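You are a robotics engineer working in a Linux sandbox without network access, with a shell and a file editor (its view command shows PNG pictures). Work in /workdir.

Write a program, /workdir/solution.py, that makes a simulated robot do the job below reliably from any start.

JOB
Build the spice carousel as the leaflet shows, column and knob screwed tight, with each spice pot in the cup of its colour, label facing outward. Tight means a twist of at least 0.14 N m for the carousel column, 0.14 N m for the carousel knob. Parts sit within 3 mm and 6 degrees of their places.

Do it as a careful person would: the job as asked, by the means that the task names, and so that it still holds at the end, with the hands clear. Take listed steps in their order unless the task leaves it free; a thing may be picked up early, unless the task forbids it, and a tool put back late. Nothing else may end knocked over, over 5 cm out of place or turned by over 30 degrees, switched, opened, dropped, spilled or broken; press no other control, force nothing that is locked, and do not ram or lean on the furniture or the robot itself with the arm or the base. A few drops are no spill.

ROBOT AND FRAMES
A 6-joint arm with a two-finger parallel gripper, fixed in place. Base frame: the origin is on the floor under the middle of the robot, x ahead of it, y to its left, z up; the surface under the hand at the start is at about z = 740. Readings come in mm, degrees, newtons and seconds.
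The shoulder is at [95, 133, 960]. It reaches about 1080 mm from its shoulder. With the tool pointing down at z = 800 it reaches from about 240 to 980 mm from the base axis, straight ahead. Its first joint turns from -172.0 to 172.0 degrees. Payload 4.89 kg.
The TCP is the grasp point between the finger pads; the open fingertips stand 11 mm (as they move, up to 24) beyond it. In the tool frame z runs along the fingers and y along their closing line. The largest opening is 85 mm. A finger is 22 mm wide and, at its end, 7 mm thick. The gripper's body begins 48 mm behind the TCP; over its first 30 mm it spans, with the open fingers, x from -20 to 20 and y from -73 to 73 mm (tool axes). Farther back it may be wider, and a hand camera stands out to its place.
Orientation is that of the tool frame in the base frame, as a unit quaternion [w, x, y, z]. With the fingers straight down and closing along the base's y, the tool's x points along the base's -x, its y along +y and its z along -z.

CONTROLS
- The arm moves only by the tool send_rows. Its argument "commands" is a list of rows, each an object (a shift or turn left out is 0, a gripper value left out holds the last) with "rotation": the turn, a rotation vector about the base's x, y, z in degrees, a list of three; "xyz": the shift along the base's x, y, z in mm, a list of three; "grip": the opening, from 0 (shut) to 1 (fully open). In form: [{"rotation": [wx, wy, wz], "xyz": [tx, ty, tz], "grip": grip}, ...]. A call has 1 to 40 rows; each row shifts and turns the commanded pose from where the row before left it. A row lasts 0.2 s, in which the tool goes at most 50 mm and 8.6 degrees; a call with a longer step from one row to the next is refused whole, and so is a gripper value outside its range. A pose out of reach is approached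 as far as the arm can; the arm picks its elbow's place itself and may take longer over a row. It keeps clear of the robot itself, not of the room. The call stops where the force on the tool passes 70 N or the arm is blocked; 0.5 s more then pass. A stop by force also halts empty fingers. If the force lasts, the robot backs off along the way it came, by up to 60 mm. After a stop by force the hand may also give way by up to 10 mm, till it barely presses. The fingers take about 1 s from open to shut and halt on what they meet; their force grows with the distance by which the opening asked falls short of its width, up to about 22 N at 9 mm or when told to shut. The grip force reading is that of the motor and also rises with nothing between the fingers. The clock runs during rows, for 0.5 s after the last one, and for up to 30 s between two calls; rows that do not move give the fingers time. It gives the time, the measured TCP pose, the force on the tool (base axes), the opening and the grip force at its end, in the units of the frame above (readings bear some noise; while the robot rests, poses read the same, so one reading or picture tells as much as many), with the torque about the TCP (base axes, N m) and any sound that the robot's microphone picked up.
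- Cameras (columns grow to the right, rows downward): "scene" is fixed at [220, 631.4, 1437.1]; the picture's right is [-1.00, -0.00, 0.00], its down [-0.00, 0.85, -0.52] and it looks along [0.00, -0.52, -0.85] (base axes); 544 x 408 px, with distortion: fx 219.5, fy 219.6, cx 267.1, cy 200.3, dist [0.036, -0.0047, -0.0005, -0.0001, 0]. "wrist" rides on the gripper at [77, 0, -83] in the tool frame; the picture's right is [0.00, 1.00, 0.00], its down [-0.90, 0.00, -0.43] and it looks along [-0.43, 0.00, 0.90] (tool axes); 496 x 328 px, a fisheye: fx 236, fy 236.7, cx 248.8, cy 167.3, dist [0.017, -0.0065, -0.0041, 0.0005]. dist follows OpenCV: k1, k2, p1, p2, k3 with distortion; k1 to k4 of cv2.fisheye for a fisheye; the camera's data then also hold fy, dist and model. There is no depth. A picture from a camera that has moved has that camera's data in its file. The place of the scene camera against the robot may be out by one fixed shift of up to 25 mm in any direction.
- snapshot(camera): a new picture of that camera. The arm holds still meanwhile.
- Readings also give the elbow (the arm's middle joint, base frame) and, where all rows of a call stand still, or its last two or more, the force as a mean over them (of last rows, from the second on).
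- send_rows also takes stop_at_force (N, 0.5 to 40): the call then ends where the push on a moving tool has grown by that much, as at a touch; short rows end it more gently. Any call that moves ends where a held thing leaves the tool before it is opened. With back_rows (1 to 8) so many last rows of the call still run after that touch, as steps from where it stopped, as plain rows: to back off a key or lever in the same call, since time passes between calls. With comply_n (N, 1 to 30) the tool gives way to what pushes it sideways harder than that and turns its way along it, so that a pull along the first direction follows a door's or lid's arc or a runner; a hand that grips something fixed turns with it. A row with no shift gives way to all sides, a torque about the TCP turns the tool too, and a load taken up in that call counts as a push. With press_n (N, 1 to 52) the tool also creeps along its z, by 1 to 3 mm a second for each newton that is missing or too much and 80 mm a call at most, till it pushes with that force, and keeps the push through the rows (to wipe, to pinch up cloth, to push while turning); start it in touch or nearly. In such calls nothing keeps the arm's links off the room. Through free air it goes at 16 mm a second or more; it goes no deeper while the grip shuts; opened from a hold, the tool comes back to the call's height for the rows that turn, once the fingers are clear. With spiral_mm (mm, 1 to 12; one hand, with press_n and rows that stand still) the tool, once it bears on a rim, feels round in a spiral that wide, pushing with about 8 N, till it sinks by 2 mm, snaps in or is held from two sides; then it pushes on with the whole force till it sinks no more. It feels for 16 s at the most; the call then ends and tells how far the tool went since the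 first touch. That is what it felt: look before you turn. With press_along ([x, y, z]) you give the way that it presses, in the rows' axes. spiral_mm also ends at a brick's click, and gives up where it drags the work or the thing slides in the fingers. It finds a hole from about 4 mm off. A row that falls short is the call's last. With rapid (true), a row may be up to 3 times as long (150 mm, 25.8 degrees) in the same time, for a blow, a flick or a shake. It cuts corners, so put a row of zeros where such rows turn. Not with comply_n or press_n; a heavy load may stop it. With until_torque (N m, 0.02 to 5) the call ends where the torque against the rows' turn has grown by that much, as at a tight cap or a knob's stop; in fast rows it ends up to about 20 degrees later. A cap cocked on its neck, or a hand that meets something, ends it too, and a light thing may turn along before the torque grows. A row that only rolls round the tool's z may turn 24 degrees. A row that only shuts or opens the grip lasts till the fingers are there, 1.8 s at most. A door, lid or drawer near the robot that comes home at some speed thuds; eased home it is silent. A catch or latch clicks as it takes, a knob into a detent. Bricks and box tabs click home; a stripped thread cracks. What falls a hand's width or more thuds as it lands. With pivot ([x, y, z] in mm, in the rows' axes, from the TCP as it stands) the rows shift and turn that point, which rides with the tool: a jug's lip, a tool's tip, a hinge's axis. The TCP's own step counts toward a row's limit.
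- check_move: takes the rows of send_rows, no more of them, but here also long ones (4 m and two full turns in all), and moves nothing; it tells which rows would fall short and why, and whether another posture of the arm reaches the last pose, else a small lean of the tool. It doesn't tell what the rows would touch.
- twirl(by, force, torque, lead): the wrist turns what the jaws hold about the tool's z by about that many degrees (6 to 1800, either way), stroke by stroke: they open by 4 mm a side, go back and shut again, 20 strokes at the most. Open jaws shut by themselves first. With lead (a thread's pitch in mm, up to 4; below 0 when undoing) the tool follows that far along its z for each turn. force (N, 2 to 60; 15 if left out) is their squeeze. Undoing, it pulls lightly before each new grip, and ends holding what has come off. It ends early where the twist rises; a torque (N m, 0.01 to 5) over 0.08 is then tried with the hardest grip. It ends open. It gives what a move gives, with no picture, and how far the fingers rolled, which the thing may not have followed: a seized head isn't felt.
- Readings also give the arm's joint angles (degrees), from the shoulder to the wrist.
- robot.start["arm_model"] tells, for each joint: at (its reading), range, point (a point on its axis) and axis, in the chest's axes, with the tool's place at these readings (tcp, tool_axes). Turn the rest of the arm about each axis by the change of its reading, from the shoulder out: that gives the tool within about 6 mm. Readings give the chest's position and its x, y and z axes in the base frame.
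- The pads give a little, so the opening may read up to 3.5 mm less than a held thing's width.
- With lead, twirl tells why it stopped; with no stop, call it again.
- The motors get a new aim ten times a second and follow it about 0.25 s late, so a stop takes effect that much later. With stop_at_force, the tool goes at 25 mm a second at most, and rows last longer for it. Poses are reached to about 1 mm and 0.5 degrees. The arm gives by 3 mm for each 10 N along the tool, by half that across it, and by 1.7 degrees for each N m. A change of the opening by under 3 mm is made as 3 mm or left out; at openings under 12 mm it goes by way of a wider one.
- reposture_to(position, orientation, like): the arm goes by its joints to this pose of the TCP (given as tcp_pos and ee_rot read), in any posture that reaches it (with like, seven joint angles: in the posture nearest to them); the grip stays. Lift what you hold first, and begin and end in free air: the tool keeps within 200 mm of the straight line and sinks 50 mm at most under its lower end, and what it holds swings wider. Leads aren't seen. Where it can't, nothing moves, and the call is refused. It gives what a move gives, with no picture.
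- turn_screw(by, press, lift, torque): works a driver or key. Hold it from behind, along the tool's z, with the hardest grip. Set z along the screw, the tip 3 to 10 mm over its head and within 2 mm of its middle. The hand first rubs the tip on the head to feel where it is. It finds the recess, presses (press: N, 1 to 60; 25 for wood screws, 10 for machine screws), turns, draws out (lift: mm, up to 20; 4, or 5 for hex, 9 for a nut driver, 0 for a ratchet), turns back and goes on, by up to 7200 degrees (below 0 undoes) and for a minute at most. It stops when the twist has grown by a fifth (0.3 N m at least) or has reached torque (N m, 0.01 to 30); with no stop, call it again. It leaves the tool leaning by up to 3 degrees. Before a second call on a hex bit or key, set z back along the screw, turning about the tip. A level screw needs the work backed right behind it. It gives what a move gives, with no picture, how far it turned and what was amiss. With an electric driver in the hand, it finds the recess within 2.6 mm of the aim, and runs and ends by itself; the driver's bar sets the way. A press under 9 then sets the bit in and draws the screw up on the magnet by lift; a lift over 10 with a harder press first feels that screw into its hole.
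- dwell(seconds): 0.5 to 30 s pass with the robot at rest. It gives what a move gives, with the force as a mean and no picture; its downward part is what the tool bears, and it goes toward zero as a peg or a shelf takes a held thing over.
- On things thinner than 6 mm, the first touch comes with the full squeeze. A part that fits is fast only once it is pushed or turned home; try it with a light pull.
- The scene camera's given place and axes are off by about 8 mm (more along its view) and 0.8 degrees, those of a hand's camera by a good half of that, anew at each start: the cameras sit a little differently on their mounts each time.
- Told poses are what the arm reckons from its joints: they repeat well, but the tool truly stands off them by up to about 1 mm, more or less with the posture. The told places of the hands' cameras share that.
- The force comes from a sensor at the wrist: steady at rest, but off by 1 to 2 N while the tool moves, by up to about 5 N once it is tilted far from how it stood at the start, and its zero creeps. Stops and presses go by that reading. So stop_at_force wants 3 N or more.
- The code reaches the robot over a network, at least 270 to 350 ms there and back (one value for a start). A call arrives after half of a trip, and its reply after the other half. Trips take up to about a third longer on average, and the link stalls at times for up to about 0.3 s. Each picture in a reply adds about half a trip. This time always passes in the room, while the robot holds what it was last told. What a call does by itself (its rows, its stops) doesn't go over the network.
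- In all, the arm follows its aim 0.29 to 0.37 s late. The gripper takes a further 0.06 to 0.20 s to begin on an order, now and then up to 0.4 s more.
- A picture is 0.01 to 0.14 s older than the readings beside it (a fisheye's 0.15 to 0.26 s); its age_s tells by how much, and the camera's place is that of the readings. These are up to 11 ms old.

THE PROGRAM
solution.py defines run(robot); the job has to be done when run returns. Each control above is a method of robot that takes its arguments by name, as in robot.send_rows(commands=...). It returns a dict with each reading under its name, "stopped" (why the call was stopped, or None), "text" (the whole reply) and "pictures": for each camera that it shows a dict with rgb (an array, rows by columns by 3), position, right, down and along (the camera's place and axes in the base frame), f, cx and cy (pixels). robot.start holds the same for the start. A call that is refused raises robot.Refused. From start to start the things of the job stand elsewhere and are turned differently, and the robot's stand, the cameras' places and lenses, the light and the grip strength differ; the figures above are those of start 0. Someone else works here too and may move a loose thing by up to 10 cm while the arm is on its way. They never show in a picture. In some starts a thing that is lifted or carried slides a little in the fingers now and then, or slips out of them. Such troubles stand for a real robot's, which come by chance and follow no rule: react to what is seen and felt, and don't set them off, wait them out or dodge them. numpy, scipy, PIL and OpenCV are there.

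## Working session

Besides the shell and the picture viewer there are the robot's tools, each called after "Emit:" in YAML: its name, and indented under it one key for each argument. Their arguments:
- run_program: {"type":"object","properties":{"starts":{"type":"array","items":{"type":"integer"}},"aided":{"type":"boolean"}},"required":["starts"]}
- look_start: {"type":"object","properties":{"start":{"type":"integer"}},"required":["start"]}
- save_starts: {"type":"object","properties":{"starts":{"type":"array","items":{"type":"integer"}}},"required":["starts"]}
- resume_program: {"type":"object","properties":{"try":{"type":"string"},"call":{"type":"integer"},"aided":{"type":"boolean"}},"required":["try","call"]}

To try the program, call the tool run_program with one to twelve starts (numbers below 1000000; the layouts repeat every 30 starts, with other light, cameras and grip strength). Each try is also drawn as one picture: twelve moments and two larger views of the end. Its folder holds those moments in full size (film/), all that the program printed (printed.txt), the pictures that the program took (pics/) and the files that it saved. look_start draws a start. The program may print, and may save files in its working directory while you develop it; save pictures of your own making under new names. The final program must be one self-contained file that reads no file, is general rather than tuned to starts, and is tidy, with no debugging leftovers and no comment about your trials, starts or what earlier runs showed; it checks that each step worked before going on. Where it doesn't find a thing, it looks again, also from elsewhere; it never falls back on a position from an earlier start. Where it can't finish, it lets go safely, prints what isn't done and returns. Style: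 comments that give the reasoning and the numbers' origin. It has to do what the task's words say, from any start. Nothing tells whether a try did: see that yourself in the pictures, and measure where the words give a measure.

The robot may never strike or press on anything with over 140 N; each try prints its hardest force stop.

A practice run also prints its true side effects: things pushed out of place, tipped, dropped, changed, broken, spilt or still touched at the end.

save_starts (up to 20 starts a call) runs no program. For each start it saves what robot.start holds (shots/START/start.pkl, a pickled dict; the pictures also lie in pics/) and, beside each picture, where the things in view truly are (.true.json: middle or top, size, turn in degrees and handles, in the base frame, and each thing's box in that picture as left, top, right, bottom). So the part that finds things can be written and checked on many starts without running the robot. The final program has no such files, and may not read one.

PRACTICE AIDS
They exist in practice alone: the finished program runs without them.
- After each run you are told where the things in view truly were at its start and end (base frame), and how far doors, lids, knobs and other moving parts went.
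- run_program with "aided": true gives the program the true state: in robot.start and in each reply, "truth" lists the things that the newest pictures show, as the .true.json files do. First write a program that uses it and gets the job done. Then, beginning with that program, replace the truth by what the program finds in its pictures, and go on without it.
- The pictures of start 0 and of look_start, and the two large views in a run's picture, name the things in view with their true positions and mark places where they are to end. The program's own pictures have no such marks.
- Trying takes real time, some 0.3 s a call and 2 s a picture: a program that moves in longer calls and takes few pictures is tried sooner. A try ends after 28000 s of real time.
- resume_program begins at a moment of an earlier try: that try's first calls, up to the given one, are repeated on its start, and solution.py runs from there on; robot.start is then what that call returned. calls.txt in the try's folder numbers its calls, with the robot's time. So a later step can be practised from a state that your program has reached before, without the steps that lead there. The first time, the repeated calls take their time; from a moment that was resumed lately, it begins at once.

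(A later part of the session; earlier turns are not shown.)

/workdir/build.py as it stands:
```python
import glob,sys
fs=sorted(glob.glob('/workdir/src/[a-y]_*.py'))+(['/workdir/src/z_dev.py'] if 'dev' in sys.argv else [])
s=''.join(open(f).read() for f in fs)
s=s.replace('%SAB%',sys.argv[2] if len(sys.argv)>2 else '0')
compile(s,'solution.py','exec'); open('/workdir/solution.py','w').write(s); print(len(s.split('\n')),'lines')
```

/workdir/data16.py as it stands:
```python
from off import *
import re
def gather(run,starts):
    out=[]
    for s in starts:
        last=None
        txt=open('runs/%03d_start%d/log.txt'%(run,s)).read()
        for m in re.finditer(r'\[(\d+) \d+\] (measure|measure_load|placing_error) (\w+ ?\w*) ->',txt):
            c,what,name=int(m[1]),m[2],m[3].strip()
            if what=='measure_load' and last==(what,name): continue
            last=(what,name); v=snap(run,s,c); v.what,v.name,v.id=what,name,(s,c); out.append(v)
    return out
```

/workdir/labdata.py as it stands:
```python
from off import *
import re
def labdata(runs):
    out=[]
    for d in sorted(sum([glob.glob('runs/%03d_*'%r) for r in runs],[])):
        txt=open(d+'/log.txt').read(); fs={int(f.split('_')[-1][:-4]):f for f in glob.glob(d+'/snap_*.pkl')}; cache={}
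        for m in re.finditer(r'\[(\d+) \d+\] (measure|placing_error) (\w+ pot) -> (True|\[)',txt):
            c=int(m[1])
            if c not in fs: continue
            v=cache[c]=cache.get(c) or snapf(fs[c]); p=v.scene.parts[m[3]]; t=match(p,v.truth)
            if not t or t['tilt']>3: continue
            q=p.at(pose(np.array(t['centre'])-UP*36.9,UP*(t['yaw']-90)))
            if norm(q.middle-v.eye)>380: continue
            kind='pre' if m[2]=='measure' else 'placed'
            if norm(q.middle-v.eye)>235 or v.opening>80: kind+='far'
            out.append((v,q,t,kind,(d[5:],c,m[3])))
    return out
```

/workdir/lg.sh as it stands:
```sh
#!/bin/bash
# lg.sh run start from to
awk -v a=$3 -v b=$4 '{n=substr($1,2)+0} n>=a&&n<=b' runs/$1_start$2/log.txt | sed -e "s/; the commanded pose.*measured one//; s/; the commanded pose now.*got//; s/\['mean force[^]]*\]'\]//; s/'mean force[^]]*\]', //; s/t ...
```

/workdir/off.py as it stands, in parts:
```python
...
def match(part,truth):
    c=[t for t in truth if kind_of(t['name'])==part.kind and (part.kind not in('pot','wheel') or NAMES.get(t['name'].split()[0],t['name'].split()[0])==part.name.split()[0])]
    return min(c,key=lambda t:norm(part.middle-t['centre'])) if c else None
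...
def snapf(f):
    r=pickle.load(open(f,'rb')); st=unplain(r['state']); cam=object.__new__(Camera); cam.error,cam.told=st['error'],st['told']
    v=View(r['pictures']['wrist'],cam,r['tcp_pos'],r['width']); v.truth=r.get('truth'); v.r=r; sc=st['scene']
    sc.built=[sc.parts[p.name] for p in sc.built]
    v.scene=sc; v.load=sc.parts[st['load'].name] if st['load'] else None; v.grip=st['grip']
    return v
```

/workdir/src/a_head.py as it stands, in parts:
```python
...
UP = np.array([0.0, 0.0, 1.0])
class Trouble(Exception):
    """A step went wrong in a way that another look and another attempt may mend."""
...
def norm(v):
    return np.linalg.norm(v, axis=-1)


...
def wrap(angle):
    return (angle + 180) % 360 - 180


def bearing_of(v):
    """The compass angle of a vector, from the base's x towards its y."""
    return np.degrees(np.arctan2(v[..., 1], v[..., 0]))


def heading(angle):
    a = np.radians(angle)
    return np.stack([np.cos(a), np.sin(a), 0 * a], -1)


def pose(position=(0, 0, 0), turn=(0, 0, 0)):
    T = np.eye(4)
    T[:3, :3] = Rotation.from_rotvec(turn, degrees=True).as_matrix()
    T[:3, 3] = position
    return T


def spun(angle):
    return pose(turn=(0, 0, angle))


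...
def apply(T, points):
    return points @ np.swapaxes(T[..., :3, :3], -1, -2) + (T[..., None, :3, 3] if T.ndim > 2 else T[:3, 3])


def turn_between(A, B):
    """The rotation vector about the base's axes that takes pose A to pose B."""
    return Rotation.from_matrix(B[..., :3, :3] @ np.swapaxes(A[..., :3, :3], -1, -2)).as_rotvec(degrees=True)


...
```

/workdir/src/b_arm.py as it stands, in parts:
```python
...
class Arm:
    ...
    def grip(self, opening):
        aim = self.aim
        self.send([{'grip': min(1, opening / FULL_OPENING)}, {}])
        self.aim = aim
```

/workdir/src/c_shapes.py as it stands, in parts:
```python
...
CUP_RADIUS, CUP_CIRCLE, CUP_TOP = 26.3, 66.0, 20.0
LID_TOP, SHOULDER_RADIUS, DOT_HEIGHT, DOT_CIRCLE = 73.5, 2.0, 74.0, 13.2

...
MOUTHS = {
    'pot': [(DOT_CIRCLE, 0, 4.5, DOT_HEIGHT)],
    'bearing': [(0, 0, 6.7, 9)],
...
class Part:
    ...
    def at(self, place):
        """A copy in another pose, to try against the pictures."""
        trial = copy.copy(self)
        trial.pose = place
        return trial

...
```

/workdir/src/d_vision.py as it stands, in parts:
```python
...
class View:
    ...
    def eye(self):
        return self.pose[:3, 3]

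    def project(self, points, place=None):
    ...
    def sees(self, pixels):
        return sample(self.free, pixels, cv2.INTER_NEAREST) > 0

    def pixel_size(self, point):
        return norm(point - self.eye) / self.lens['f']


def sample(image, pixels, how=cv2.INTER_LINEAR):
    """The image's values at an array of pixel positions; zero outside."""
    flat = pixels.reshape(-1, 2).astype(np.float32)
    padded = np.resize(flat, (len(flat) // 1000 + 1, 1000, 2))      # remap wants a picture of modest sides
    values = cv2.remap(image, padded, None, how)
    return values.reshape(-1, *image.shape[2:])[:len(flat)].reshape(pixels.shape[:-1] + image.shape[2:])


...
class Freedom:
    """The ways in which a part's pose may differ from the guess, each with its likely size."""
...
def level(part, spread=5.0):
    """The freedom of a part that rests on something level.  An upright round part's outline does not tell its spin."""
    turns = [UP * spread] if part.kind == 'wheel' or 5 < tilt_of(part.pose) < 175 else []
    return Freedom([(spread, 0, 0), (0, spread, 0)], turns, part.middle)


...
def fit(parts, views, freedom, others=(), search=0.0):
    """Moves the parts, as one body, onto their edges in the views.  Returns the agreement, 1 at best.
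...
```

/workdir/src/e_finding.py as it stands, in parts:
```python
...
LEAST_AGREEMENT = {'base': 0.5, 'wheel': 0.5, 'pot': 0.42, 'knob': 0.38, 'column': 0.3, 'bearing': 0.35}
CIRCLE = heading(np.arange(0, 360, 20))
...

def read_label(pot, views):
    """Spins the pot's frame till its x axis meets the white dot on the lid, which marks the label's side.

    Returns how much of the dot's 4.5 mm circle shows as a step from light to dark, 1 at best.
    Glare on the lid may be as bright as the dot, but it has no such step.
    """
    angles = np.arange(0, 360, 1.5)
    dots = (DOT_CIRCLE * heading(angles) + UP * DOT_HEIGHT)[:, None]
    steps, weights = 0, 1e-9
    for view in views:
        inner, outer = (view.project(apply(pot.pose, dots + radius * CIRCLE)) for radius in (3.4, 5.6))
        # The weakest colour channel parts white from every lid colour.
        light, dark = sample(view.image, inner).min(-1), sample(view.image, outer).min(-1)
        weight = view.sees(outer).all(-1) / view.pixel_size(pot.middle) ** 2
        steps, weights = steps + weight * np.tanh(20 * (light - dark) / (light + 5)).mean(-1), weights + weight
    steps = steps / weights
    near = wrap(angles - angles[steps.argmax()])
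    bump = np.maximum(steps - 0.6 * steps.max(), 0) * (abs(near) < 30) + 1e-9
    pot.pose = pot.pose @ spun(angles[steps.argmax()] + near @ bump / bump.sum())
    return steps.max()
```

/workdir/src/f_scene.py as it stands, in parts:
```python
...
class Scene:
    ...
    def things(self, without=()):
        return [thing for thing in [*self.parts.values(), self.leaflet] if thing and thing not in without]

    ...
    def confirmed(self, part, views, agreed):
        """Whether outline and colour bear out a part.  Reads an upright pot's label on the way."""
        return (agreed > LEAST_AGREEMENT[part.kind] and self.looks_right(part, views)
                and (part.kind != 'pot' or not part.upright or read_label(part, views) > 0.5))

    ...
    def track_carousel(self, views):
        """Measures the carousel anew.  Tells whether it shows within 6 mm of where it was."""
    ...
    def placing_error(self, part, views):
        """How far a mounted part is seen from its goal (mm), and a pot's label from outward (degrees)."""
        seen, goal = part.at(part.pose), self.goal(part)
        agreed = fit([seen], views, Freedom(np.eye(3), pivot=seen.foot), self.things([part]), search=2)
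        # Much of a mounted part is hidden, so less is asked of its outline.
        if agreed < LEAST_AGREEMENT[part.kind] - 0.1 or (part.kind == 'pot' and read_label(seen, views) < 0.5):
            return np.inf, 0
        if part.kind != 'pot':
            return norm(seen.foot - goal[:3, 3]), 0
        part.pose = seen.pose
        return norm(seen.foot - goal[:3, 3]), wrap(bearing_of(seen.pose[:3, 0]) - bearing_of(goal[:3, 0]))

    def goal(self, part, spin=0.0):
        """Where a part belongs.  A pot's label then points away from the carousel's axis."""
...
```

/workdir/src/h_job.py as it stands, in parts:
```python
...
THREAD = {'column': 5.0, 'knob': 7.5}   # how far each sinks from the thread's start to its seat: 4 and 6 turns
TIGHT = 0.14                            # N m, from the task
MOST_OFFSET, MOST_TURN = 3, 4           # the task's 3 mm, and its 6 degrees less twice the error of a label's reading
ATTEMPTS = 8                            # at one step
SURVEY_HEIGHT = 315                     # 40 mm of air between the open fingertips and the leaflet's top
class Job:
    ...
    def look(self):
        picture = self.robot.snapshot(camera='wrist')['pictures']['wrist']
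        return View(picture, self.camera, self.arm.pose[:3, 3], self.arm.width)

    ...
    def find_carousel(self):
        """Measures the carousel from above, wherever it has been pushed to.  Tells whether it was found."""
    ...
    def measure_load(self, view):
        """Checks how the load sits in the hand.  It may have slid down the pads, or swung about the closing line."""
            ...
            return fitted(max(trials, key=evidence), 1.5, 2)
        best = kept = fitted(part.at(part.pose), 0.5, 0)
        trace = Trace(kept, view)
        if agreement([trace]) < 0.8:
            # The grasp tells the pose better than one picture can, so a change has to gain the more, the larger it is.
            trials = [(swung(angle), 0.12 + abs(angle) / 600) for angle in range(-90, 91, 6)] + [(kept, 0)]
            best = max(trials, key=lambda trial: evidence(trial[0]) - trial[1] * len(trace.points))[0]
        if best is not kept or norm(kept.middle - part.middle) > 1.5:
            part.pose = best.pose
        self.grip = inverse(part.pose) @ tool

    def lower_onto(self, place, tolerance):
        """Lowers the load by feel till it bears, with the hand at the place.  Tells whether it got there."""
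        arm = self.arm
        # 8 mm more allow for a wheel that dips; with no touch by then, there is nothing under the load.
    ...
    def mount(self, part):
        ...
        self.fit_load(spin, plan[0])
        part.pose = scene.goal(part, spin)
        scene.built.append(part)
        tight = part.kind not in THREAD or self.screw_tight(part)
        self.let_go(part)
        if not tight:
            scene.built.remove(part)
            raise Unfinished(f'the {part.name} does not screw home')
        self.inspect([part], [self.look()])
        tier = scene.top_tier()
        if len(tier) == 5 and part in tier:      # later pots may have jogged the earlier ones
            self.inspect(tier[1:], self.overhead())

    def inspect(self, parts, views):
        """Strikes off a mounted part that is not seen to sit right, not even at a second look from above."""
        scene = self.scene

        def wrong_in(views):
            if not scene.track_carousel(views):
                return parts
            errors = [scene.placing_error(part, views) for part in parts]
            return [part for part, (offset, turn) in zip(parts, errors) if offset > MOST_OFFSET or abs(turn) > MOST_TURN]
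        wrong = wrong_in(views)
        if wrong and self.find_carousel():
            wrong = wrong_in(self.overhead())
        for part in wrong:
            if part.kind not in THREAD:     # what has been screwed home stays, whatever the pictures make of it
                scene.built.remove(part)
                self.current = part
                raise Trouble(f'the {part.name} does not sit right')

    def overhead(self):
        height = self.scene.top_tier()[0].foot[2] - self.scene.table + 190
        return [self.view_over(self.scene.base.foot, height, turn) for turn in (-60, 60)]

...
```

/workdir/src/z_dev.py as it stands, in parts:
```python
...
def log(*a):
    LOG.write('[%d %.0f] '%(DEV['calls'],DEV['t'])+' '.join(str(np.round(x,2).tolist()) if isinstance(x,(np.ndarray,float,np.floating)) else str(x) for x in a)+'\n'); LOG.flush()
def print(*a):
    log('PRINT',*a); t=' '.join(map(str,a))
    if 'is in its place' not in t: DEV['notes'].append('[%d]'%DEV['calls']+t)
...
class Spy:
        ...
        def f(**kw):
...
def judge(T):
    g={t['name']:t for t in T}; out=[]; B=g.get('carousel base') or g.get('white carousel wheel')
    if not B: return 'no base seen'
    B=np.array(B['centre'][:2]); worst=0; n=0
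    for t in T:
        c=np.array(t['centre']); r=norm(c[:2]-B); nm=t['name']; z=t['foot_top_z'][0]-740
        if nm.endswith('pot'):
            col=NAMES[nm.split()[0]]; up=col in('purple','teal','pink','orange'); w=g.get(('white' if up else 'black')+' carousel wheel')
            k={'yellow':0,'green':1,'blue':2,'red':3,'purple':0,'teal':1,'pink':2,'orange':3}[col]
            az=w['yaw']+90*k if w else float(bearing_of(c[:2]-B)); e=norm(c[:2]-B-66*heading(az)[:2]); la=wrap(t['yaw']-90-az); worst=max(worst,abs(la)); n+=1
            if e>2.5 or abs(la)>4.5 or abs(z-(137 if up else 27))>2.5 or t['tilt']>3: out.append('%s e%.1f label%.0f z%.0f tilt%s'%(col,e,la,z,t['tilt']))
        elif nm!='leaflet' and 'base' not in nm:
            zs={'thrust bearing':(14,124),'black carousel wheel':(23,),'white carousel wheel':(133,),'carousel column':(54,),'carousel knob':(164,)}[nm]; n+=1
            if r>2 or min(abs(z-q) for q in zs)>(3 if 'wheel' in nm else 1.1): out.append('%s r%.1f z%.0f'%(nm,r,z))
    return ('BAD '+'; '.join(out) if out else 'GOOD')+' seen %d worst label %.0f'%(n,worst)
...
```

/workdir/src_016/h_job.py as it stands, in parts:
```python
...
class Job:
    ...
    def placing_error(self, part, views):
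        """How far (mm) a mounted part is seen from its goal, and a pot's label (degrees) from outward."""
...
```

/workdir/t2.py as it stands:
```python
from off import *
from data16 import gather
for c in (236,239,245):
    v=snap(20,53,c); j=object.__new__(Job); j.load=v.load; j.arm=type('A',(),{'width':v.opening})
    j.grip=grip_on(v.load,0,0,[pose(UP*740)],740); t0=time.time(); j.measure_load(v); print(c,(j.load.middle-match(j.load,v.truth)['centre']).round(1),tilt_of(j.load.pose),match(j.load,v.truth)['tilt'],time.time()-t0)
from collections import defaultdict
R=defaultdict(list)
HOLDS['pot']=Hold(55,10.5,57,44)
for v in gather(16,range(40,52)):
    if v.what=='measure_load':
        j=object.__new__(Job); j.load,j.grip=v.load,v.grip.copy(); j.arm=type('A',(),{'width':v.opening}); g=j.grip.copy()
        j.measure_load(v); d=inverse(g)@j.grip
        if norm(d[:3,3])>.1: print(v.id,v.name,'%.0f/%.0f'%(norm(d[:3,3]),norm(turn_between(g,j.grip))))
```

```bash
cd /workdir && python3 - <<'E'
def sub(f,a,b):
    s=open(f).read(); assert s.count(a)==1,(f,a); open(f,'w').write(s.replace(a,b))
C='src/c_shapes.py'
sub(C,"= 73.5, 2.0, 74.0, 13.2","= 73.5, 2.7, 74.0, 13.4")
sub(C,"(DOT_CIRCLE, 0, 4.5, DOT_HEIGHT)","(DOT_CIRCLE, 0, 4.3, DOT_HEIGHT)")
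E_='src/e_finding.py'
s=open(E_).read(); a=s.index("def read_label")
s=s[:a]+'''def read_label(pot, views, others=()):
    """Spins the pot's frame till its x axis meets the white dot on the lid, which marks the label's side.

    Tells whether most of the dot's 4.3 mm circle shows as a step from light to dark.
    Glare on the lid may be as bright as the dot, but it has no such step.
    """
    angles = np.arange(0, 360, 2)
    dots = (DOT_CIRCLE * heading(angles) + UP * DOT_HEIGHT)[:, None]
    steps, weights = 0, 1e-9
    for view in views:
        inner, outer = (view.project(apply(pot.pose, dots + radius * CIRCLE)) for radius in (3.2, 5.4))
        # The weakest colour channel parts white from every lid colour.
        light, dark = sample(view.image, inner).min(-1), sample(view.image, outer).min(-1)
        weight = view.sees(outer).all(-1) / view.pixel_size(pot.middle) ** 2
        steps, weights = steps + weight * np.tanh(20 * (light - dark) / (light + 5)).mean(-1), weights + weight
    steps = steps / weights
    if steps.max() < 0.5:
        return False
    pot.pose = pot.pose @ spun(angles[steps.argmax()])
    # A degree is only 0.23 mm on the lid, so dot and outline are then fitted together with everything else left free.
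    trial, axes = pot.at(pot.pose), pot.pose[:3, :3].T
    fit([trial], views, Freedom(1.5 * axes, axes * [[1.5], [1.5], [4]], apply(pot.pose, UP * LID_TOP)), others)
    pot.pose = pot.pose @ spun(turn_between(pot.pose, trial.pose) @ axes[2])
    return True


'''
open(E_,'w').write(s)
F='src/f_scene.py'
sub(F,"read_label(part, views) > 0.5))","read_label(part, views)))")
sub(F,"""        if agreed < LEAST_AGREEMENT[part.kind] - 0.1 or (part.kind == 'pot' and read_label(seen, views) < 0.5):
""","""        if agreed < LEAST_AGREEMENT[part.kind] - 0.1 or (part.kind == 'pot' and not read_label(seen, views, others)):
""")
sub(F,"""        seen, goal = part.at(part.pose), self.goal(part)
        agreed = fit([seen], views, Freedom(np.eye(3), pivot=seen.foot), self.things([part]), search=2)
""","""        seen, goal, others = part.at(part.pose), self.goal(part), self.things([part])
        agreed = fit([seen], views, Freedom(np.eye(3), pivot=seen.foot), others, search=2)
""")
E
cat > t.py <<'E'
from labdata import *
D=labdata([16,20,21]); R=[]
for v,q,t,kind,id in D:
    p=q.at(q.pose@spun(77)); others=[o for o in v.scene.things() if o.name!=p.name]
    a=fit([p],[v],level(p,3) if kind[1]=='r' else Freedom(np.eye(3),pivot=p.foot),others,search=1); s=read_label(p,[v],others if kind[1]!='r' else ())
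    R.append((kind,wrap(bearing_of(p.pose[:3,0])-t['yaw']+90),s))
for k in ('pre','placed','prefar','placedfar'):
    e=np.array([x[1] for x in R if x[0]==k and x[2]]); print(k,len(e),sum(x[0]==k for x in R),'rms %.2f max %.1f'%(np.sqrt((e**2).mean()),abs(e).max()))
out=[]
for d in sorted(glob.glob('runs/021_*')):
    fs={int(f.split('_')[-1][:-4]):f for f in glob.glob(d+'/snap_*.pkl')}
    for m in re.finditer(r'\[(\d+) \d+\] measure_load (\w+ pot) ->',open(d+'/log.txt').read()):
        v=snapf(fs[int(m[1])]); j=object.__new__(Job); j.load,j.grip=v.load,v.grip.copy(); j.arm=type('A',(),{'width':v.opening}); t=match(v.load,v.truth)
        if not t or t['tilt']>5: continue
        try: j.measure_load(v)
        except Trouble: continue
        p=j.load; e0=wrap(bearing_of(p.pose[:3,0])-t['yaw']+90); ok=read_label(p,[v]); out.append('%.0f>%s'%(e0,'%.1f'%wrap(bearing_of(p.pose[:3,0])-t['yaw']+90) if ok else 'X'))
print(*out)
E
time python3 t.py
```

```text
pre 89 89 rms 1.26 max 2.6
placed 61 61 rms 1.36 max 2.5
prefar 5 7 rms 1.81 max 2.9
placedfar 51 51 rms 1.92 max 3.7
-0>0.3 -1>0.9 -0>-0.5 -0>1.6 -2>1.8 -2>1.7 -0>0.6 -0>0.9 -1>0.0 4>2.9 -0>-0.1 -0>0.0 -4>X -4>-3.1 -3>1.2 -144>0.3 -54>-0.1 -3>-0.6 -2>0.4 0>-2.2 1>-1.2 5>0.5 6>2.3 -1>2.0 -1>1.2 -1>-1.3 -4>-3.2 1>-0.2 2>0.2 3>-63.2 2>1.6 -1>0.2 -0>0.0 -1>-43.0 -1>0.6 2>-2.7 1>0.5 -1>0.0 -1>-1.5 1>1.8 1>1.8 -0>0.1 -0>-0.6 -0>-0.3 -0>-1.1 -2>-0.7 -1>0.4 -2>-1.1 -1>1.7 -3>-3.0 -3>-1.0 1>2.0 1>0.4 -0>-1.0 0>-0.7 -1>0.5 -1>0.3
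real	1m43.189s
user	2m8.781s
sys	0m0.725s
```

```bash
cd /workdir && python3 - <<'E'
def sub(f,a,b):
    s=open(f).read(); assert s.count(a)==1,(f,a); open(f,'w').write(s.replace(a,b))
E_='src/e_finding.py'
sub(E_,"    pot.pose = pot.pose @ spun(angles[steps.argmax()])\n","""    near = wrap(angles - angles[steps.argmax()])
    bump = np.maximum(steps - 0.6 * steps.max(), 0) * (abs(near) < 30)
    pot.pose = pot.pose @ spun(angles[steps.argmax()] + near @ bump / bump.sum())
""")
sub(E_,"[[1.5], [1.5], [4]]","[[1.5], [1.5], [8]]")
s=open('t.py').read(); open('t2.py','w').write(s[:s.index('out=[]')])
E
python3 t2.py; sed -i 's/spun(77)/spun(0)/' t2.py; python3 t2.py
```

```text
pre 89 89 rms 0.79 max 2.0
placed 61 61 rms 0.70 max 1.8
prefar 5 7 rms 1.09 max 2.0
placedfar 51 51 rms 1.22 max 3.2
pre 89 89 rms 0.77 max 1.9
placed 61 61 rms 0.66 max 1.7
prefar 5 7 rms 1.02 max 1.9
placedfar 51 51 rms 1.15 max 3.0
```

```bash
cd /workdir && python3 - <<'E'
def sub(f,a,b):
    s=open(f).read(); assert s.count(a)==1,(f,a); open(f,'w').write(s.replace(a,b))
H='src/h_job.py'
sub(H,"""            part.pose = best.pose
        self.grip =""","""            part.pose = best.pose
        # A slide may also turn a pot by some degrees.  Less is lost in the noise, much more is a misreading.
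        read = part.at(part.pose)
        if part.kind == 'pot' and read_label(read, [view]) and 3 < norm(turn_between(part.pose, read.pose)) < 12:
            part.pose = read.pose
        self.grip =""")
s=open(H).read(); a=s.index("    def inspect(self, parts, views):"); b=s.index("    def overhead(self):")
s=s[:a]+'''    def inspect(self, parts, views, most_turn):
        """Strikes off a mounted part that does not sit right.  What is not plainly seen gets a look from above."""
        scene = self.scene

        def errors_in(views):
            tracked = scene.track_carousel(views)
            return [scene.placing_error(part, views) if tracked else (np.inf, 0) for part in parts]
        errors = errors_in(views)
        if max(errors)[0] > MOST_OFFSET and self.find_carousel():
            errors = errors_in(self.overhead())
        for part, (offset, turn) in zip(parts, errors):
            # What has been screwed home stays, whatever the pictures make of it.
            if (offset > MOST_OFFSET or abs(turn) > most_turn) and part.kind not in THREAD:
                scene.built.remove(part)
                self.current = part
                raise Trouble(f'the {part.name} does not sit right')

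'''+s[b:]
s=s.replace("self.inspect([part], [self.look()])","self.inspect([part], [self.look()], MOST_TURN - 2.5)      # less the worst error of a close reading")
s=s.replace("self.inspect(tier[1:], self.overhead())","self.inspect(tier[1:], self.overhead(), MOST_TURN)")
s=s.replace("""MOST_OFFSET, MOST_TURN = 3, 4           # the task's 3 mm, and its 6 degrees less twice the error of a label's reading
""","""MOST_TURN = 6                           # degrees, from the task
MOST_OFFSET = 5                         # cups and spindles hold a part to 1 mm; one that missed is over 10 mm off
""")
open(H,'w').write(s)
E
./lg.sh 021 55 84 210 190 | grep -v "settle\| rows \|track_car\|plan_gr"
```

```text
[84 304] MOVED chilli pot [252, 837, 777] 121 -> [264, 774, 777] 121 tilt 0
[86 305] measure red pot -> False true [264, 771, 777] yaw 121 tilt 0 | est-true [-10.7, 67.5, -0] dyaw -0.1 tilt 0 
[86 305] PRINT At the red pot: the red pot is not where it was.
[95 323] measure red pot -> False true [264, 771, 777] yaw 121 tilt 0 | est-true [-10.7, 67.5, -0] dyaw -0.1 tilt 0 
[95 323] find_upright red pot -> True true [264, 771, 777] yaw 121 tilt 0 | est-true [1.9, 1.5, -0] dyaw 0.7 tilt 0 
[95 323] spot red pot -> True true [264, 771, 777] yaw 121 tilt 0 | est-true [1.9, 1.5, -0] dyaw 0.7 tilt 0 
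[95 323] measure green pot -> True true [393, 753, 777] yaw 56 tilt 0 | est-true [1.7, 1.1, -0] dyaw -2.2 tilt 0 
[95 323] measure teal pot -> True true [267, 653, 777] yaw -3 tilt 0 | est-true [1, 0.8, -0] dyaw -0.2 tilt 0 
[95 323] measure knob -> True true [434, 614, 758] yaw 100 tilt 0 | est-true [0.5, 1.2, 0.2] dyaw -10 tilt 0 
[95 323] recover -> 
[98 331] measure red pot -> True true [264, 771, 777] yaw 121 tilt 0 | est-true [0.1, 1.3, -0] dyaw -0.4 tilt 0 
[103 342] measure_load red pot -> true [264, 771, 867] yaw 121 tilt 0 | est-true [0, 0.8, 0.4] dyaw -0.4 tilt 0.1 
[105 351] measure_load red pot -> true [461, 403, 869] yaw -87 tilt 0 | est-true [1.1, -0.1, 0.5] dyaw -0.2 tilt 0.2 
[107 358] lower_onto red pot -> True true [461, 404, 803] yaw -87 tilt 0 | est-true [1.1, -1.1, 66.5] dyaw -0.2 tilt 0.2 
[110 362] placing_error red pot -> [0.61, 1.72] true [462, 403, 804] yaw -86 tilt 0 | est-true [0.7, 0.6, 1] dyaw 0.4 tilt 0.4 
[110 362] mount red pot -> true [462, 403, 804] yaw -86 tilt 0 | est-true [0.7, 0.6, 1] dyaw 0.4 tilt 0.4 
[110 362] PRINT The red pot is in its place.
[113 370] measure green pot -> True true [393, 753, 777] yaw 56 tilt 0 | est-true [0.7, 1.5, -0] dyaw 0.3 tilt 0 
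[118 380] measure_load green pot -> true [393, 753, 864] yaw 60 tilt 0 | est-true [-0.1, 1.9, 0.1] dyaw -3.7 tilt 0.6 
[118 380] REGRIP [0.83, -0.15, -3.35] [0.43, 0.51, -0]
[120 389] measure_load green pot -> true [595, 409, 869] yaw 97 tilt 1 | est-true [-0.4, 1.3, 0.4] dyaw -4.4 tilt 0.4 
[122 400] lower_onto green pot -> True true [594, 409, 804] yaw 97 tilt 1 | est-true [0.6, 1.3, 65.4] dyaw -4.4 tilt 0.4 
[125 404] placing_error green pot -> [0.19, 3.82] true [594, 409, 804] yaw 98 tilt 0 | est-true [-0.1, 1.3, 0.3] dyaw -1.6 tilt 0.3 
[125 404] mount green pot -> true [594, 409, 804] yaw 98 tilt 0 | est-true [-0.1, 1.3, 0.3] dyaw -1.6 tilt 0.3 
[125 404] PRINT The green pot is in its place.
[127 407] measure yellow pot -> True true [863, 187, 777] yaw 55 tilt 0 | est-true [0.9, 0.6, -0] dyaw -3.3 tilt 0 
[132 417] measure_load yellow pot -> true [864, 187, 867] yaw 55 tilt 0 | est-true [0.3, 0.7, 0.1] dyaw -3.3 tilt 0.1 
[133 423] SLIP yellow pot true [797, 184, 763] yaw 91 tilt 88 | est-true [67.3, 3.7, 104.1] dyaw -39.3 tilt 0.1
[133 423] PRINT At the yellow pot: the arm stopped on its way (@ 3: the held thing left the tool).
[141 437] measure yellow pot -> False true [799, 184, 762] yaw 92 tilt 90 | est-true [65.3, 3.9, 15] dyaw -40.3 tilt 0 
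[141 437] find_upright yellow pot -> False true [799, 184, 762] yaw 92 tilt 90 | est-true [65.3, 3.9, 15] dyaw -40.3 tilt 0 
[148 454] spot yellow pot -> True true [799, 184, 762] yaw 92 tilt 90 | est-true [1.5, 0.2, 0.2] dyaw -179.8 tilt 90 
[148 454] measure orange pot -> True true [812, 329, 777] yaw 141 tilt 0 | est-true [1.2, 0.3, -0] dyaw 1.9 tilt 0 
[148 454] measure pink pot -> True true [916, 106, 777] yaw -174 tilt 0 | est-true [1.9, 0.1, -0] dyaw 0.6 tilt 0 
[148 454] measure second bearing -> True true [658, 446, 744] yaw -138 tilt 0 | est-true [1.7, -0.5, 0.7] dyaw -132 tilt 0 
[148 454] recover yellow pot -> true [799, 184, 762] yaw 92 tilt 90 | est-true [1.5, 0.2, 0.2] dyaw -179.8 tilt 90 
[150 462] measure yellow pot -> True true [799, 184, 762] yaw 92 tilt 90 | est-true [2.6, 0.1, 0.2] dyaw -179.7 tilt 90 
[155 472] measure_load yellow pot -> true [751, 183, 838] yaw 93 tilt 90 | est-true [0.8, -0.6, 1.1] dyaw 4.1 tilt 90.5 
[155 472] REGRIP [-0.43, -0.03, 1.62] [0, -0.38, 0]
[157 483] measure_load yellow pot -> true [807, 189, 857] yaw -81 tilt 0 | est-true [0.2, -1.2, 0] dyaw -144 tilt 0.2 
[163 498] measure yellow pot -> True true [808, 189, 777] yaw -81 tilt 0 | est-true [0.2, -0.7, -0] dyaw 3.1 tilt 0 
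[163 498] shift yellow pot -> true [808, 189, 777] yaw -81 tilt 0 | est-true [0.2, -0.7, -0] dyaw 3.1 tilt 0 
[168 512] measure yellow pot -> True true [808, 189, 777] yaw -81 tilt 0 | est-true [1.7, -0.7, -0] dyaw -0.1 tilt 0 
[172 522] SLIP yellow pot true [764, 232, 775] yaw -119 tilt 79 | est-true [45.5, -44.1, 2] dyaw 37.9 tilt 0
[172 522] PRINT At the yellow pot: the arm stopped on its way (@ 8: the held thing left the tool).
[173 525] MOVED curry pot [764, 232, 775] -119 -> [744, 251, 762] -135 tilt 90
[180 537] measure yellow pot -> False true [744, 251, 762] yaw -135 tilt 90 | est-true [65.7, -62.9, 15] dyaw 53.9 tilt 0 
[180 537] find_upright yellow pot -> False true [744, 251, 762] yaw -135 tilt 90 | est-true [65.7, -62.9, 15] dyaw 53.9 tilt 0 
[186 552] spot yellow pot -> True true [744, 251, 762] yaw -135 tilt 90 | est-true [1.8, 0.4, 0.2] dyaw 0.2 tilt 90 
[186 552] measure orange pot -> True true [812, 329, 777] yaw 141 tilt 0 | est-true [1.2, 0, -0] dyaw 2.3 tilt 0 
[186 552] measure pink pot -> True true [916, 106, 777] yaw -174 tilt 0 | est-true [2.1, 0.1, -0] dyaw 0.6 tilt 0 
[186 552] measure second bearing -> True true [658, 446, 744] yaw -138 tilt 0 | est-true [1.6, -0.4, 0.7] dyaw -132 tilt 0 
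[186 552] recover yellow pot -> true [744, 251, 762] yaw -135 tilt 90 | est-true [1.8, 0.4, 0.2] dyaw 0.2 tilt 90 
[188 561] measure yellow pot -> True true [744, 251, 762] yaw -135 tilt 90 | est-true [1.9, -0.6, 0.2] dyaw 0.3 tilt 90 
[194 573] measure_load yellow pot -> true [710, 285, 837] yaw -135 tilt 90 | est-true [0.6, -0, 1.7] dyaw 161.4 tilt 90.2 
[194 573] REGRIP [-0.11, -0.19, 1.67] [-0, -0.27, 0]
[197 584] measure_load yellow pot -> true [749, 248, 856] yaw -171 tilt 0 | est-true [-0.6, -1.1, 0.3] dyaw -53.8 tilt 0.2 
[203 600] measure yellow pot -> True true [749, 248, 777] yaw -171 tilt 0 | est-true [0.4, 0.2, -0] dyaw -1.3 tilt 0 
[203 600] shift yellow pot -> true [749, 248, 777] yaw -171 tilt 0 | est-true [0.4, 0.2, -0] dyaw -1.3 tilt 0 
[209 618] measure yellow pot -> True true [749, 248, 777] yaw -171 tilt 0 | est-true [0.6, -0.6, -0] dyaw -2.6 tilt 0 
```

```bash
cd /workdir && sed -i "s/g.get('carousel base') or g.get('white carousel wheel')/g.get('carousel base') or g.get('black carousel wheel') or g.get('white carousel wheel')/" src/z_dev.py && python3 build.py dev && cp -r src src_022
```

```text
1882 lines
```

Emit:
run_program:
  starts: [59,60,61,62,63,64,65,66]
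  aided: true

```text
start 59: the program ran to its end; ended at 996 s after 288 calls; force stops 0; side effects: none; picture: runs/022_start59/film.png
truly, at the start (base frame, mm): carousel base middle [421.0, 371.0, 773.0], turned -45.0 degrees; thrust bearing middle [394.0, 568.0, 744.0], turned 96.0 degrees; black carousel wheel middle [190.0, 430.0, 755.0], turned -66.0 degrees; chilli pot middle [171.0, 711.0, 777.0], turned 72.0 degrees; curry pot middle [646.0, 232.0, 777.0], turned 8.0 degrees; pepper pot middle [114.0, 650.0, 777.0], turned 15.0 degrees; salt pot middle [744.0, 14.0, 777.0], turned 120.0 degrees; thrust bearing middle [748.0, 221.0, 744.0], turned -56.0 degrees; white carousel wheel middle [470.0, 143.0, 755.0], turned -24.0 degrees; five spice pot middle [663.0, 84.0, 777.0], turned 18.0 degrees; garlic pot middle [18.0, 646.0, 777.0], turned -134.0 degrees; cumin pot middle [459.0, 515.0, 777.0], turned -148.0 degrees; ginger pot middle [639.0, 5.0, 777.0], turned -52.0 degrees; carousel column middle [593.0, 315.0, 801.0], turned -62.0 degrees; carousel knob middle [65.0, 605.0, 758.0], turned -21.0 degrees
truly, at the end (base frame, mm): black carousel wheel middle [421.0, 371.0, 778.0], turned -89.0 degrees; chilli pot middle [355.0, 371.0, 804.0], turned -92.0 degrees; salt pot middle [420.0, 438.0, 804.0], turned 179.0 degrees; white carousel wheel middle [421.0, 371.0, 889.0], turned -90.0 degrees; five spice pot middle [355.0, 371.0, 915.0], turned -89.0 degrees; garlic pot middle [421.0, 305.0, 915.0], turned 0.0 degrees; cumin pot middle [488.0, 371.0, 915.0], turned 89.0 degrees; ginger pot middle [422.0, 438.0, 915.0], turned 180.0 degrees; carousel knob middle [421.0, 371.0, 923.0], turned -66.0 degrees; leaflet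 middle [538.0, 635.0, 873.0], turned -44.0 degrees
[43]At the first bearing: the jaws read 0 mm, which is not the first bearing. [118]regrip green pot 0/6 [120]regrip green pot 0/5 [134]regrip yellow pot 0/4 [166]At the second bearing: the arm stopped on its way (stopped in row 7: the held thing left the tool; the commanded pose is now the measured one). [244]regrip teal pot 0/5 [247]regrip teal pot 0/6 [277]regrip pink pot 0/6 [286]The carousel is built. GOOD seen 9 worst label 3

start 60: the program ran to its end; ended at 1372 s after 442 calls; force stops 0; side effects: none; picture: runs/022_start60/film.png
truly, at the start (base frame, mm): carousel base middle [421.0, 301.0, 773.0], turned -45.0 degrees; thrust bearing middle [156.0, 582.0, 744.0], turned -158.0 degrees; black carousel wheel middle [216.0, 362.0, 755.0], turned -72.0 degrees; chilli pot middle [308.0, 596.0, 777.0], turned 51.0 degrees; curry pot middle [584.0, -79.0, 777.0], turned -144.0 degrees; pepper pot middle [83.0, 505.0, 777.0], turned -100.0 degrees; salt pot middle [723.0, -108.0, 777.0], turned -9.0 degrees; thrust bearing middle [736.0, 3.0, 744.0], turned 130.0 degrees; white carousel wheel middle [458.0, 91.0, 755.0], turned -25.0 degrees; five spice pot middle [715.0, 100.0, 777.0], turned 100.0 degrees; garlic pot middle [-28.0, 475.0, 777.0], turned -55.0 degrees; cumin pot middle [226.0, 632.0, 777.0], turned -45.0 degrees; ginger pot middle [633.0, 172.0, 777.0], turned -158.0 degrees; carousel column middle [576.0, 227.0, 801.0], turned -23.0 degrees; carousel knob middle [360.0, 467.0, 758.0], turned -84.0 degrees; leaflet middle [621.0, 439.0, 873.0], turned -42.0 degrees
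truly, at the end (base frame, mm): black carousel wheel middle [421.0, 301.0, 778.0], turned -86.0 degrees; chilli pot middle [356.0, 297.0, 804.0], turned -86.0 degrees; salt pot middle [417.0, 367.0, 804.0], turned -177.0 degrees; white carousel wheel middle [420.0, 301.0, 889.0], turned -90.0 degrees; five spice pot middle [355.0, 300.0, 915.0], turned -90.0 degrees; garlic pot middle [421.0, 235.0, 915.0], turned -1.0 degrees; cumin pot middle [487.0, 300.0, 915.0], turned 89.0 degrees; ginger pot middle [420.0, 367.0, 915.0], turned -180.0 degrees; carousel knob middle [421.0, 300.0, 923.0], turned -84.0 degrees; leaflet middle [621.0, 439.0, 873.0], turned -42.0 degrees
 not rest where it was put. [273]At the teal pot: the arm stopped on its way (stopped in row 13: the held thing left the tool; the commanded pose is now the measured one). [311]At the teal pot: there is no clear route. [332]At the teal pot: there is no clear route. [353]At the teal pot: there is no clear route. [377]regrip teal pot 0/4 [382]At the teal pot: the teal pot does not sit right. [440]The carousel is built. GOOD seen 9 worst label 1

start 61: the program ran to its end; ended at 1016 s after 279 calls; force stops 0; side effects: none; picture: runs/022_start61/film.png
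truly, at the start (base frame, mm): carousel base middle [529.0, 403.0, 773.0], turned -46.0 degrees; thrust bearing middle [131.0, 521.0, 744.0], turned 170.0 degrees; black carousel wheel middle [303.0, 450.0, 755.0], turned -69.0 degrees; chilli pot middle [425.0, 581.0, 777.0], turned -20.0 degrees; curry pot middle [803.0, 154.0, 777.0], turned 45.0 degrees; pepper pot middle [187.0, 609.0, 777.0], turned 175.0 degrees; salt pot middle [774.0, -47.0, 777.0], turned -33.0 degrees; thrust bearing middle [791.0, 44.0, 744.0], turned -97.0 degrees; white carousel wheel middle [592.0, 132.0, 755.0], turned 149.0 degrees; five spice pot middle [894.0, 61.0, 777.0], turned 139.0 degrees; garlic pot middle [360.0, 714.0, 777.0], turned 74.0 degrees; cumin pot middle [237.0, 697.0, 777.0], turned -161.0 degrees; ginger pot middle [735.0, 310.0, 777.0], turned -178.0 degrees; carousel column middle [662.0, 327.0, 801.0], turned -35.0 degrees; carousel knob middle [428.0, 270.0, 758.0], turned 102.0 degrees; leaflet middle [632.0, 604.0, 873.0], turned -40.0 degrees
truly, at the end (base frame, mm): carousel base middle [529.0, 403.0, 773.0], turned -46.0 degrees; black carousel wheel middle [529.0, 403.0, 778.0], turned -86.0 degrees; chilli pot middle [463.0, 398.0, 804.0], turned -87.0 degrees; curry pot middle [533.0, 337.0, 804.0], turned 5.0 degrees; pepper pot middle [595.0, 408.0, 804.0], turned 93.0 degrees; white carousel wheel middle [529.0, 403.0, 889.0], turned -90.0 degrees; five spice pot middle [462.0, 403.0, 915.0], turned -89.0 degrees; garlic pot middle [529.0, 336.0, 915.0], turned -1.0 degrees; cumin pot middle [594.0, 403.0, 915.0], turned 90.0 degrees; ginger pot middle [528.0, 470.0, 915.0], turned -178.0 degrees; carousel column middle [529.0, 403.0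, 856.0], turned -31.0 degrees; carousel knob middle [529.0, 403.0, 923.0], turned 104.0 degrees; leaflet middle [632.0, 604.0, 873.0], turned -40.0 degrees
[151]At the second bearing: the jaws read 0 mm, which is not the second bearing. [189]At the knob: the knob is not where it was. [277]The carousel is built. GOOD seen 11 worst label 2

start 62: the program ran to its end; ended at 990 s after 276 calls; force stops 0; side effects: none; picture: runs/022_start62/film.png
truly, at the start (base frame, mm): carousel base middle [421.0, 371.0, 773.0], turned -45.0 degrees; thrust bearing middle [127.0, 721.0, 744.0], turned -177.0 degrees; black carousel wheel middle [204.0, 443.0, 755.0], turned -75.0 degrees; chilli pot middle [363.0, 622.0, 777.0], turned 152.0 degrees; curry pot middle [595.0, -33.0, 777.0], turned -76.0 degrees; pepper pot middle [13.0, 634.0, 777.0], turned 137.0 degrees; salt pot middle [742.0, 161.0, 777.0], turned -151.0 degrees; thrust bearing middle [632.0, 265.0, 744.0], turned 36.0 degrees; white carousel wheel middle [484.0, 132.0, 755.0], turned -24.0 degrees; five spice pot middle [719.0, 48.0, 777.0], turned -123.0 degrees; garlic pot middle [102.0, 600.0, 777.0], turned -140.0 degrees; cumin pot middle [45.0, 730.0, 777.0], turned 45.0 degrees; ginger pot middle [595.0, 334.0, 777.0], turned -121.0 degrees; carousel column middle [539.0, 303.0, 801.0], turned -48.0 degrees; carousel knob middle [360.0, 248.0, 758.0], turned 94.0 degrees; leaflet middle [666.0, 540.0, 873.0], turned -48.0 degrees
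truly, at the end (base frame, mm): carousel base middle [421.0, 371.0, 773.0], turned -45.0 degrees; black carousel wheel middle [421.0, 372.0, 778.0], turned -93.0 degrees; chilli pot middle [356.0, 375.0, 804.0], turned -95.0 degrees; curry pot middle [417.0, 305.0, 804.0], turned -3.0 degrees; pepper pot middle [488.0, 368.0, 804.0], turned 86.0 degrees; white carousel wheel middle [421.0, 372.0, 889.0], turned -94.0 degrees; five spice pot middle [355.0, 377.0, 915.0], turned -95.0 degrees; garlic pot middle [415.0, 306.0, 915.0], turned -4.0 degrees; cumin pot middle [486.0, 366.0, 915.0], turned 86.0 degrees; ginger pot middle [426.0, 437.0, 915.0], turned 175.0 degrees; carousel knob middle [421.0, 371.0, 923.0], turned 136.0 degrees; leaflet middle [666.0, 540.0, 873.0], turned -48.0 degrees
[121]regrip yellow pot 0/3 [123]regrip yellow pot 0/3 [274]The carousel is built. GOOD seen 10 worst label 2

start 63: the program ran to its end; ended at 1017 s after 286 calls; force stops 0; side effects: none; picture: runs/022_start63/film.png
truly, at the start (base frame, mm): carousel base middle [385.0, 477.0, 773.0], turned -45.0 degrees; thrust bearing middle [222.0, 872.0, 744.0], turned -68.0 degrees; black carousel wheel middle [176.0, 545.0, 755.0], turned -61.0 degrees; chilli pot middle [277.0, 765.0, 777.0], turned -113.0 degrees; curry pot middle [798.0, 156.0, 777.0], turned 170.0 degrees; pepper pot middle [105.0, 764.0, 777.0], turned 12.0 degrees; salt pot middle [626.0, 428.0, 777.0], turned 65.0 degrees; thrust bearing middle [686.0, 295.0, 744.0], turned 177.0 degrees; white carousel wheel middle [423.0, 267.0, 755.0], turned -25.0 degrees; five spice pot middle [615.0, 201.0, 777.0], turned -48.0 degrees; garlic pot middle [23.0, 739.0, 777.0],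 turned -68.0 degrees; cumin pot middle [49.0, 668.0, 777.0], turned -130.0 degrees; ginger pot middle [545.0, 139.0, 777.0], turned -19.0 degrees; carousel column middle [525.0, 506.0, 801.0], turned -56.0 degrees; carousel knob middle [346.0, 624.0, 758.0], turned 52.0 degrees; leaflet middle [525.0, 732.0, 873.0], turned -47.0 degrees
truly, at the end (base frame, mm): black carousel wheel middle [386.0, 478.0, 778.0], turned -91.0 degrees; white carousel wheel middle [385.0, 477.0, 889.0], turned -91.0 degrees; five spice pot middle [320.0, 478.0, 915.0], turned -91.0 degrees; garlic pot middle [384.0, 411.0, 915.0], turned -3.0 degrees; cumin pot middle [450.0, 476.0, 915.0], turned 89.0 degrees; ginger pot middle [386.0, 544.0, 915.0], turned 180.0 degrees; carousel knob middle [385.0, 477.0, 923.0], turned 51.0 degrees; leaflet middle [525.0, 732.0, 873.0], turned -47.0 degrees
[99]At the green pot: the green pot is not where it was. [284]The carousel is built. GOOD seen 7 worst label 2

start 64: the program ran to its end; ended at 1117 s after 348 calls; force stops 0; side effects: none; picture: runs/022_start64/film.png
truly, at the start (base frame, mm): carousel base middle [491.0, 371.0, 773.0], turned -45.0 degrees; thrust bearing middle [233.0, 703.0, 744.0], turned 60.0 degrees; black carousel wheel middle [262.0, 417.0, 755.0], turned -67.0 degrees; chilli pot middle [334.0, 579.0, 777.0], turned 48.0 degrees; curry pot middle [803.0, 139.0, 777.0], turned 0.0 degrees; pepper pot middle [353.0, 251.0, 777.0], turned -128.0 degrees; salt pot middle [730.0, 98.0, 777.0], turned -97.0 degrees; thrust bearing middle [608.0, 318.0, 744.0], turned -5.0 degrees; white carousel wheel middle [529.0, 161.0, 755.0], turned -25.0 degrees; five spice pot middle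 [752.0, 259.0, 777.0], turned -127.0 degrees; garlic pot middle [100.0, 564.0, 777.0], turned -137.0 degrees; cumin pot middle [469.0, 549.0, 777.0], turned -137.0 degrees; ginger pot middle [692.0, -98.0, 777.0], turned 43.0 degrees; carousel column middle [650.0, 272.0, 801.0], turned -29.0 degrees; carousel knob middle [364.0, 695.0, 758.0], turned -137.0 degrees
truly, at the end (base frame, mm): black carousel wheel middle [492.0, 371.0, 778.0], turned -93.0 degrees; chilli pot middle [426.0, 375.0, 804.0], turned -90.0 degrees; curry pot middle [488.0, 305.0, 804.0], turned 0.0 degrees; pepper pot middle [558.0, 369.0, 804.0], turned 87.0 degrees; salt pot middle [496.0, 437.0, 804.0], turned 175.0 degrees; white carousel wheel middle [491.0, 371.0, 889.0], turned -92.0 degrees; five spice pot middle [425.0, 374.0, 915.0], turned -93.0 degrees; garlic pot middle [489.0, 305.0, 915.0], turned -1.0 degrees; cumin pot middle [557.0, 369.0, 915.0], turned 91.0 degrees; ginger pot middle [667.0, 171.0, 762.0], turned -67.0 degrees; carousel knob middle [491.0, 371.0, 923.0], turned -139.0 degrees; leaflet middle [749.0, 467.0, 873.0], turned -47.0 degrees
2]At the pink pot: the pink pot is not where it was. [302]At the pink pot: the pink pot is not where it was. [313]At the pink pot: the pink pot is not where it was. [324]At the pink pot: the pink pot is not where it was. [334]At the pink pot: the pink pot is not where it was. [344]At the pink pot: the pink pot is not where it was. [346]Not done, because the pink pot is not where it was. Still to be mounted: pink pot. BAD pink e317.1 label115 z-4 tilt90 seen 12 worst label 115

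start 65: the program ran to its end; ended at 1045 s after 307 calls; force stops 0; side effects: none; picture: runs/022_start65/film.png
truly, at the start (base frame, mm): carousel base middle [385.0, 407.0, 773.0], turned -45.0 degrees; thrust bearing middle [222.0, 639.0, 744.0], turned -23.0 degrees; black carousel wheel middle [175.0, 444.0, 755.0], turned -65.0 degrees; chilli pot middle [76.0, 670.0, 777.0], turned 103.0 degrees; curry pot middle [649.0, 122.0, 777.0], turned -59.0 degrees; pepper pot middle [366.0, 578.0, 777.0], turned -51.0 degrees; salt pot middle [726.0, 34.0, 777.0], turned -4.0 degrees; thrust bearing middle [728.0, 180.0, 744.0], turned -43.0 degrees; white carousel wheel middle [423.0, 197.0, 755.0], turned -25.0 degrees; five spice pot middle [552.0, -20.0, 777.0], turned 60.0 degrees; garlic pot middle [12.0, 555.0, 777.0], turned -6.0 degrees; cumin pot middle [284.0, 677.0, 777.0], turned 55.0 degrees; ginger pot middle [661.0, -25.0, 777.0], turned -87.0 degrees; carousel column middle [537.0, 383.0, 801.0], turned -20.0 degrees; carousel knob middle [283.0, 779.0, 758.0], turned 26.0 degrees; leaflet middle [556.0, 588.0, 873.0], turned -46.0 degrees
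truly, at the end (base frame, mm): black carousel wheel middle [386.0, 407.0, 778.0], turned -92.0 degrees; salt pot middle [388.0, 473.0, 804.0], turned 175.0 degrees; white carousel wheel middle [385.0, 407.0, 889.0], turned -94.0 degrees; five spice pot middle [320.0, 411.0, 915.0], turned -94.0 degrees; garlic pot middle [381.0, 340.0, 915.0], turned -3.0 degrees; cumin pot middle [452.0, 402.0, 915.0], turned 86.0 degrees; ginger pot middle [390.0, 474.0, 915.0], turned 176.0 degrees; carousel knob middle [385.0, 407.0, 923.0], turned 26.0 degrees; leaflet middle [556.0, 588.0, 873.0], turned -46.0 degrees
[121]At the yellow pot: the arm stopped on its way (stopped in row 12: the held thing left the tool; the commanded pose is now the measured one). [131]At the yellow pot: the yellow pot is not where it was. [155]regrip yellow pot 0/3 [187]regrip blue pot 7/0 [305]The carousel is built. GOOD seen 8 worst label 3

start 66: the program ran to its end; ended at 1155 s after 337 calls; force stops 0; side effects: none; picture: runs/022_start66/film.png
truly, at the start (base frame, mm): carousel base middle [456.0, 477.0, 773.0], turned -45.0 degrees; thrust bearing middle [113.0, 719.0, 744.0], turned -46.0 degrees; black carousel wheel middle [238.0, 539.0, 755.0], turned -53.0 degrees; chilli pot middle [351.0, 705.0, 777.0], turned -55.0 degrees; curry pot middle [840.0, 105.0, 777.0], turned 81.0 degrees; pepper pot middle [434.0, 635.0, 777.0], turned -7.0 degrees; salt pot middle [606.0, 67.0, 777.0], turned 136.0 degrees; thrust bearing middle [673.0, 139.0, 744.0], turned -126.0 degrees; white carousel wheel middle [508.0, 262.0, 755.0], turned -32.0 degrees; five spice pot middle [733.0, 333.0, 777.0], turned 66.0 degrees; garlic pot middle [34.0, 782.0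, 777.0], turned -139.0 degrees; cumin pot middle [-10.0, 674.0, 777.0], turned -10.0 degrees; ginger pot middle [656.0, 464.0, 777.0], turned 149.0 degrees; carousel column middle [571.0, 411.0, 801.0], turned -47.0 degrees; carousel knob middle [274.0, 808.0, 758.0], turned -149.0 degrees
truly, at the end (base frame, mm): black carousel wheel middle [456.0, 478.0, 778.0], turned -87.0 degrees; white carousel wheel middle [456.0, 478.0, 889.0], turned -91.0 degrees; five spice pot middle [391.0, 479.0, 915.0], turned -91.0 degrees; garlic pot middle [455.0, 411.0, 915.0], turned -1.0 degrees; cumin pot middle [522.0, 477.0, 915.0], turned 89.0 degrees; ginger pot middle [457.0, 544.0, 915.0], turned 180.0 degrees; carousel knob middle [456.0, 477.0, 923.0], turned 169.0 degrees; leaflet middle [570.0, 746.0, 873.0], turned -41.0 degrees
 the held thing left the tool; the commanded pose is now the measured one). [218]At the orange pot: the arm stopped on its way (stopped in row 7: the held thing left the tool; the commanded pose is now the measured one). [238]At the orange pot: the arm stopped on its way (stopped in row 6: the held thing left the tool; the commanded pose is now the measured one). [259]regrip orange pot 2/6 [335]The carousel is built. GOOD seen 7 worst label 1
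```

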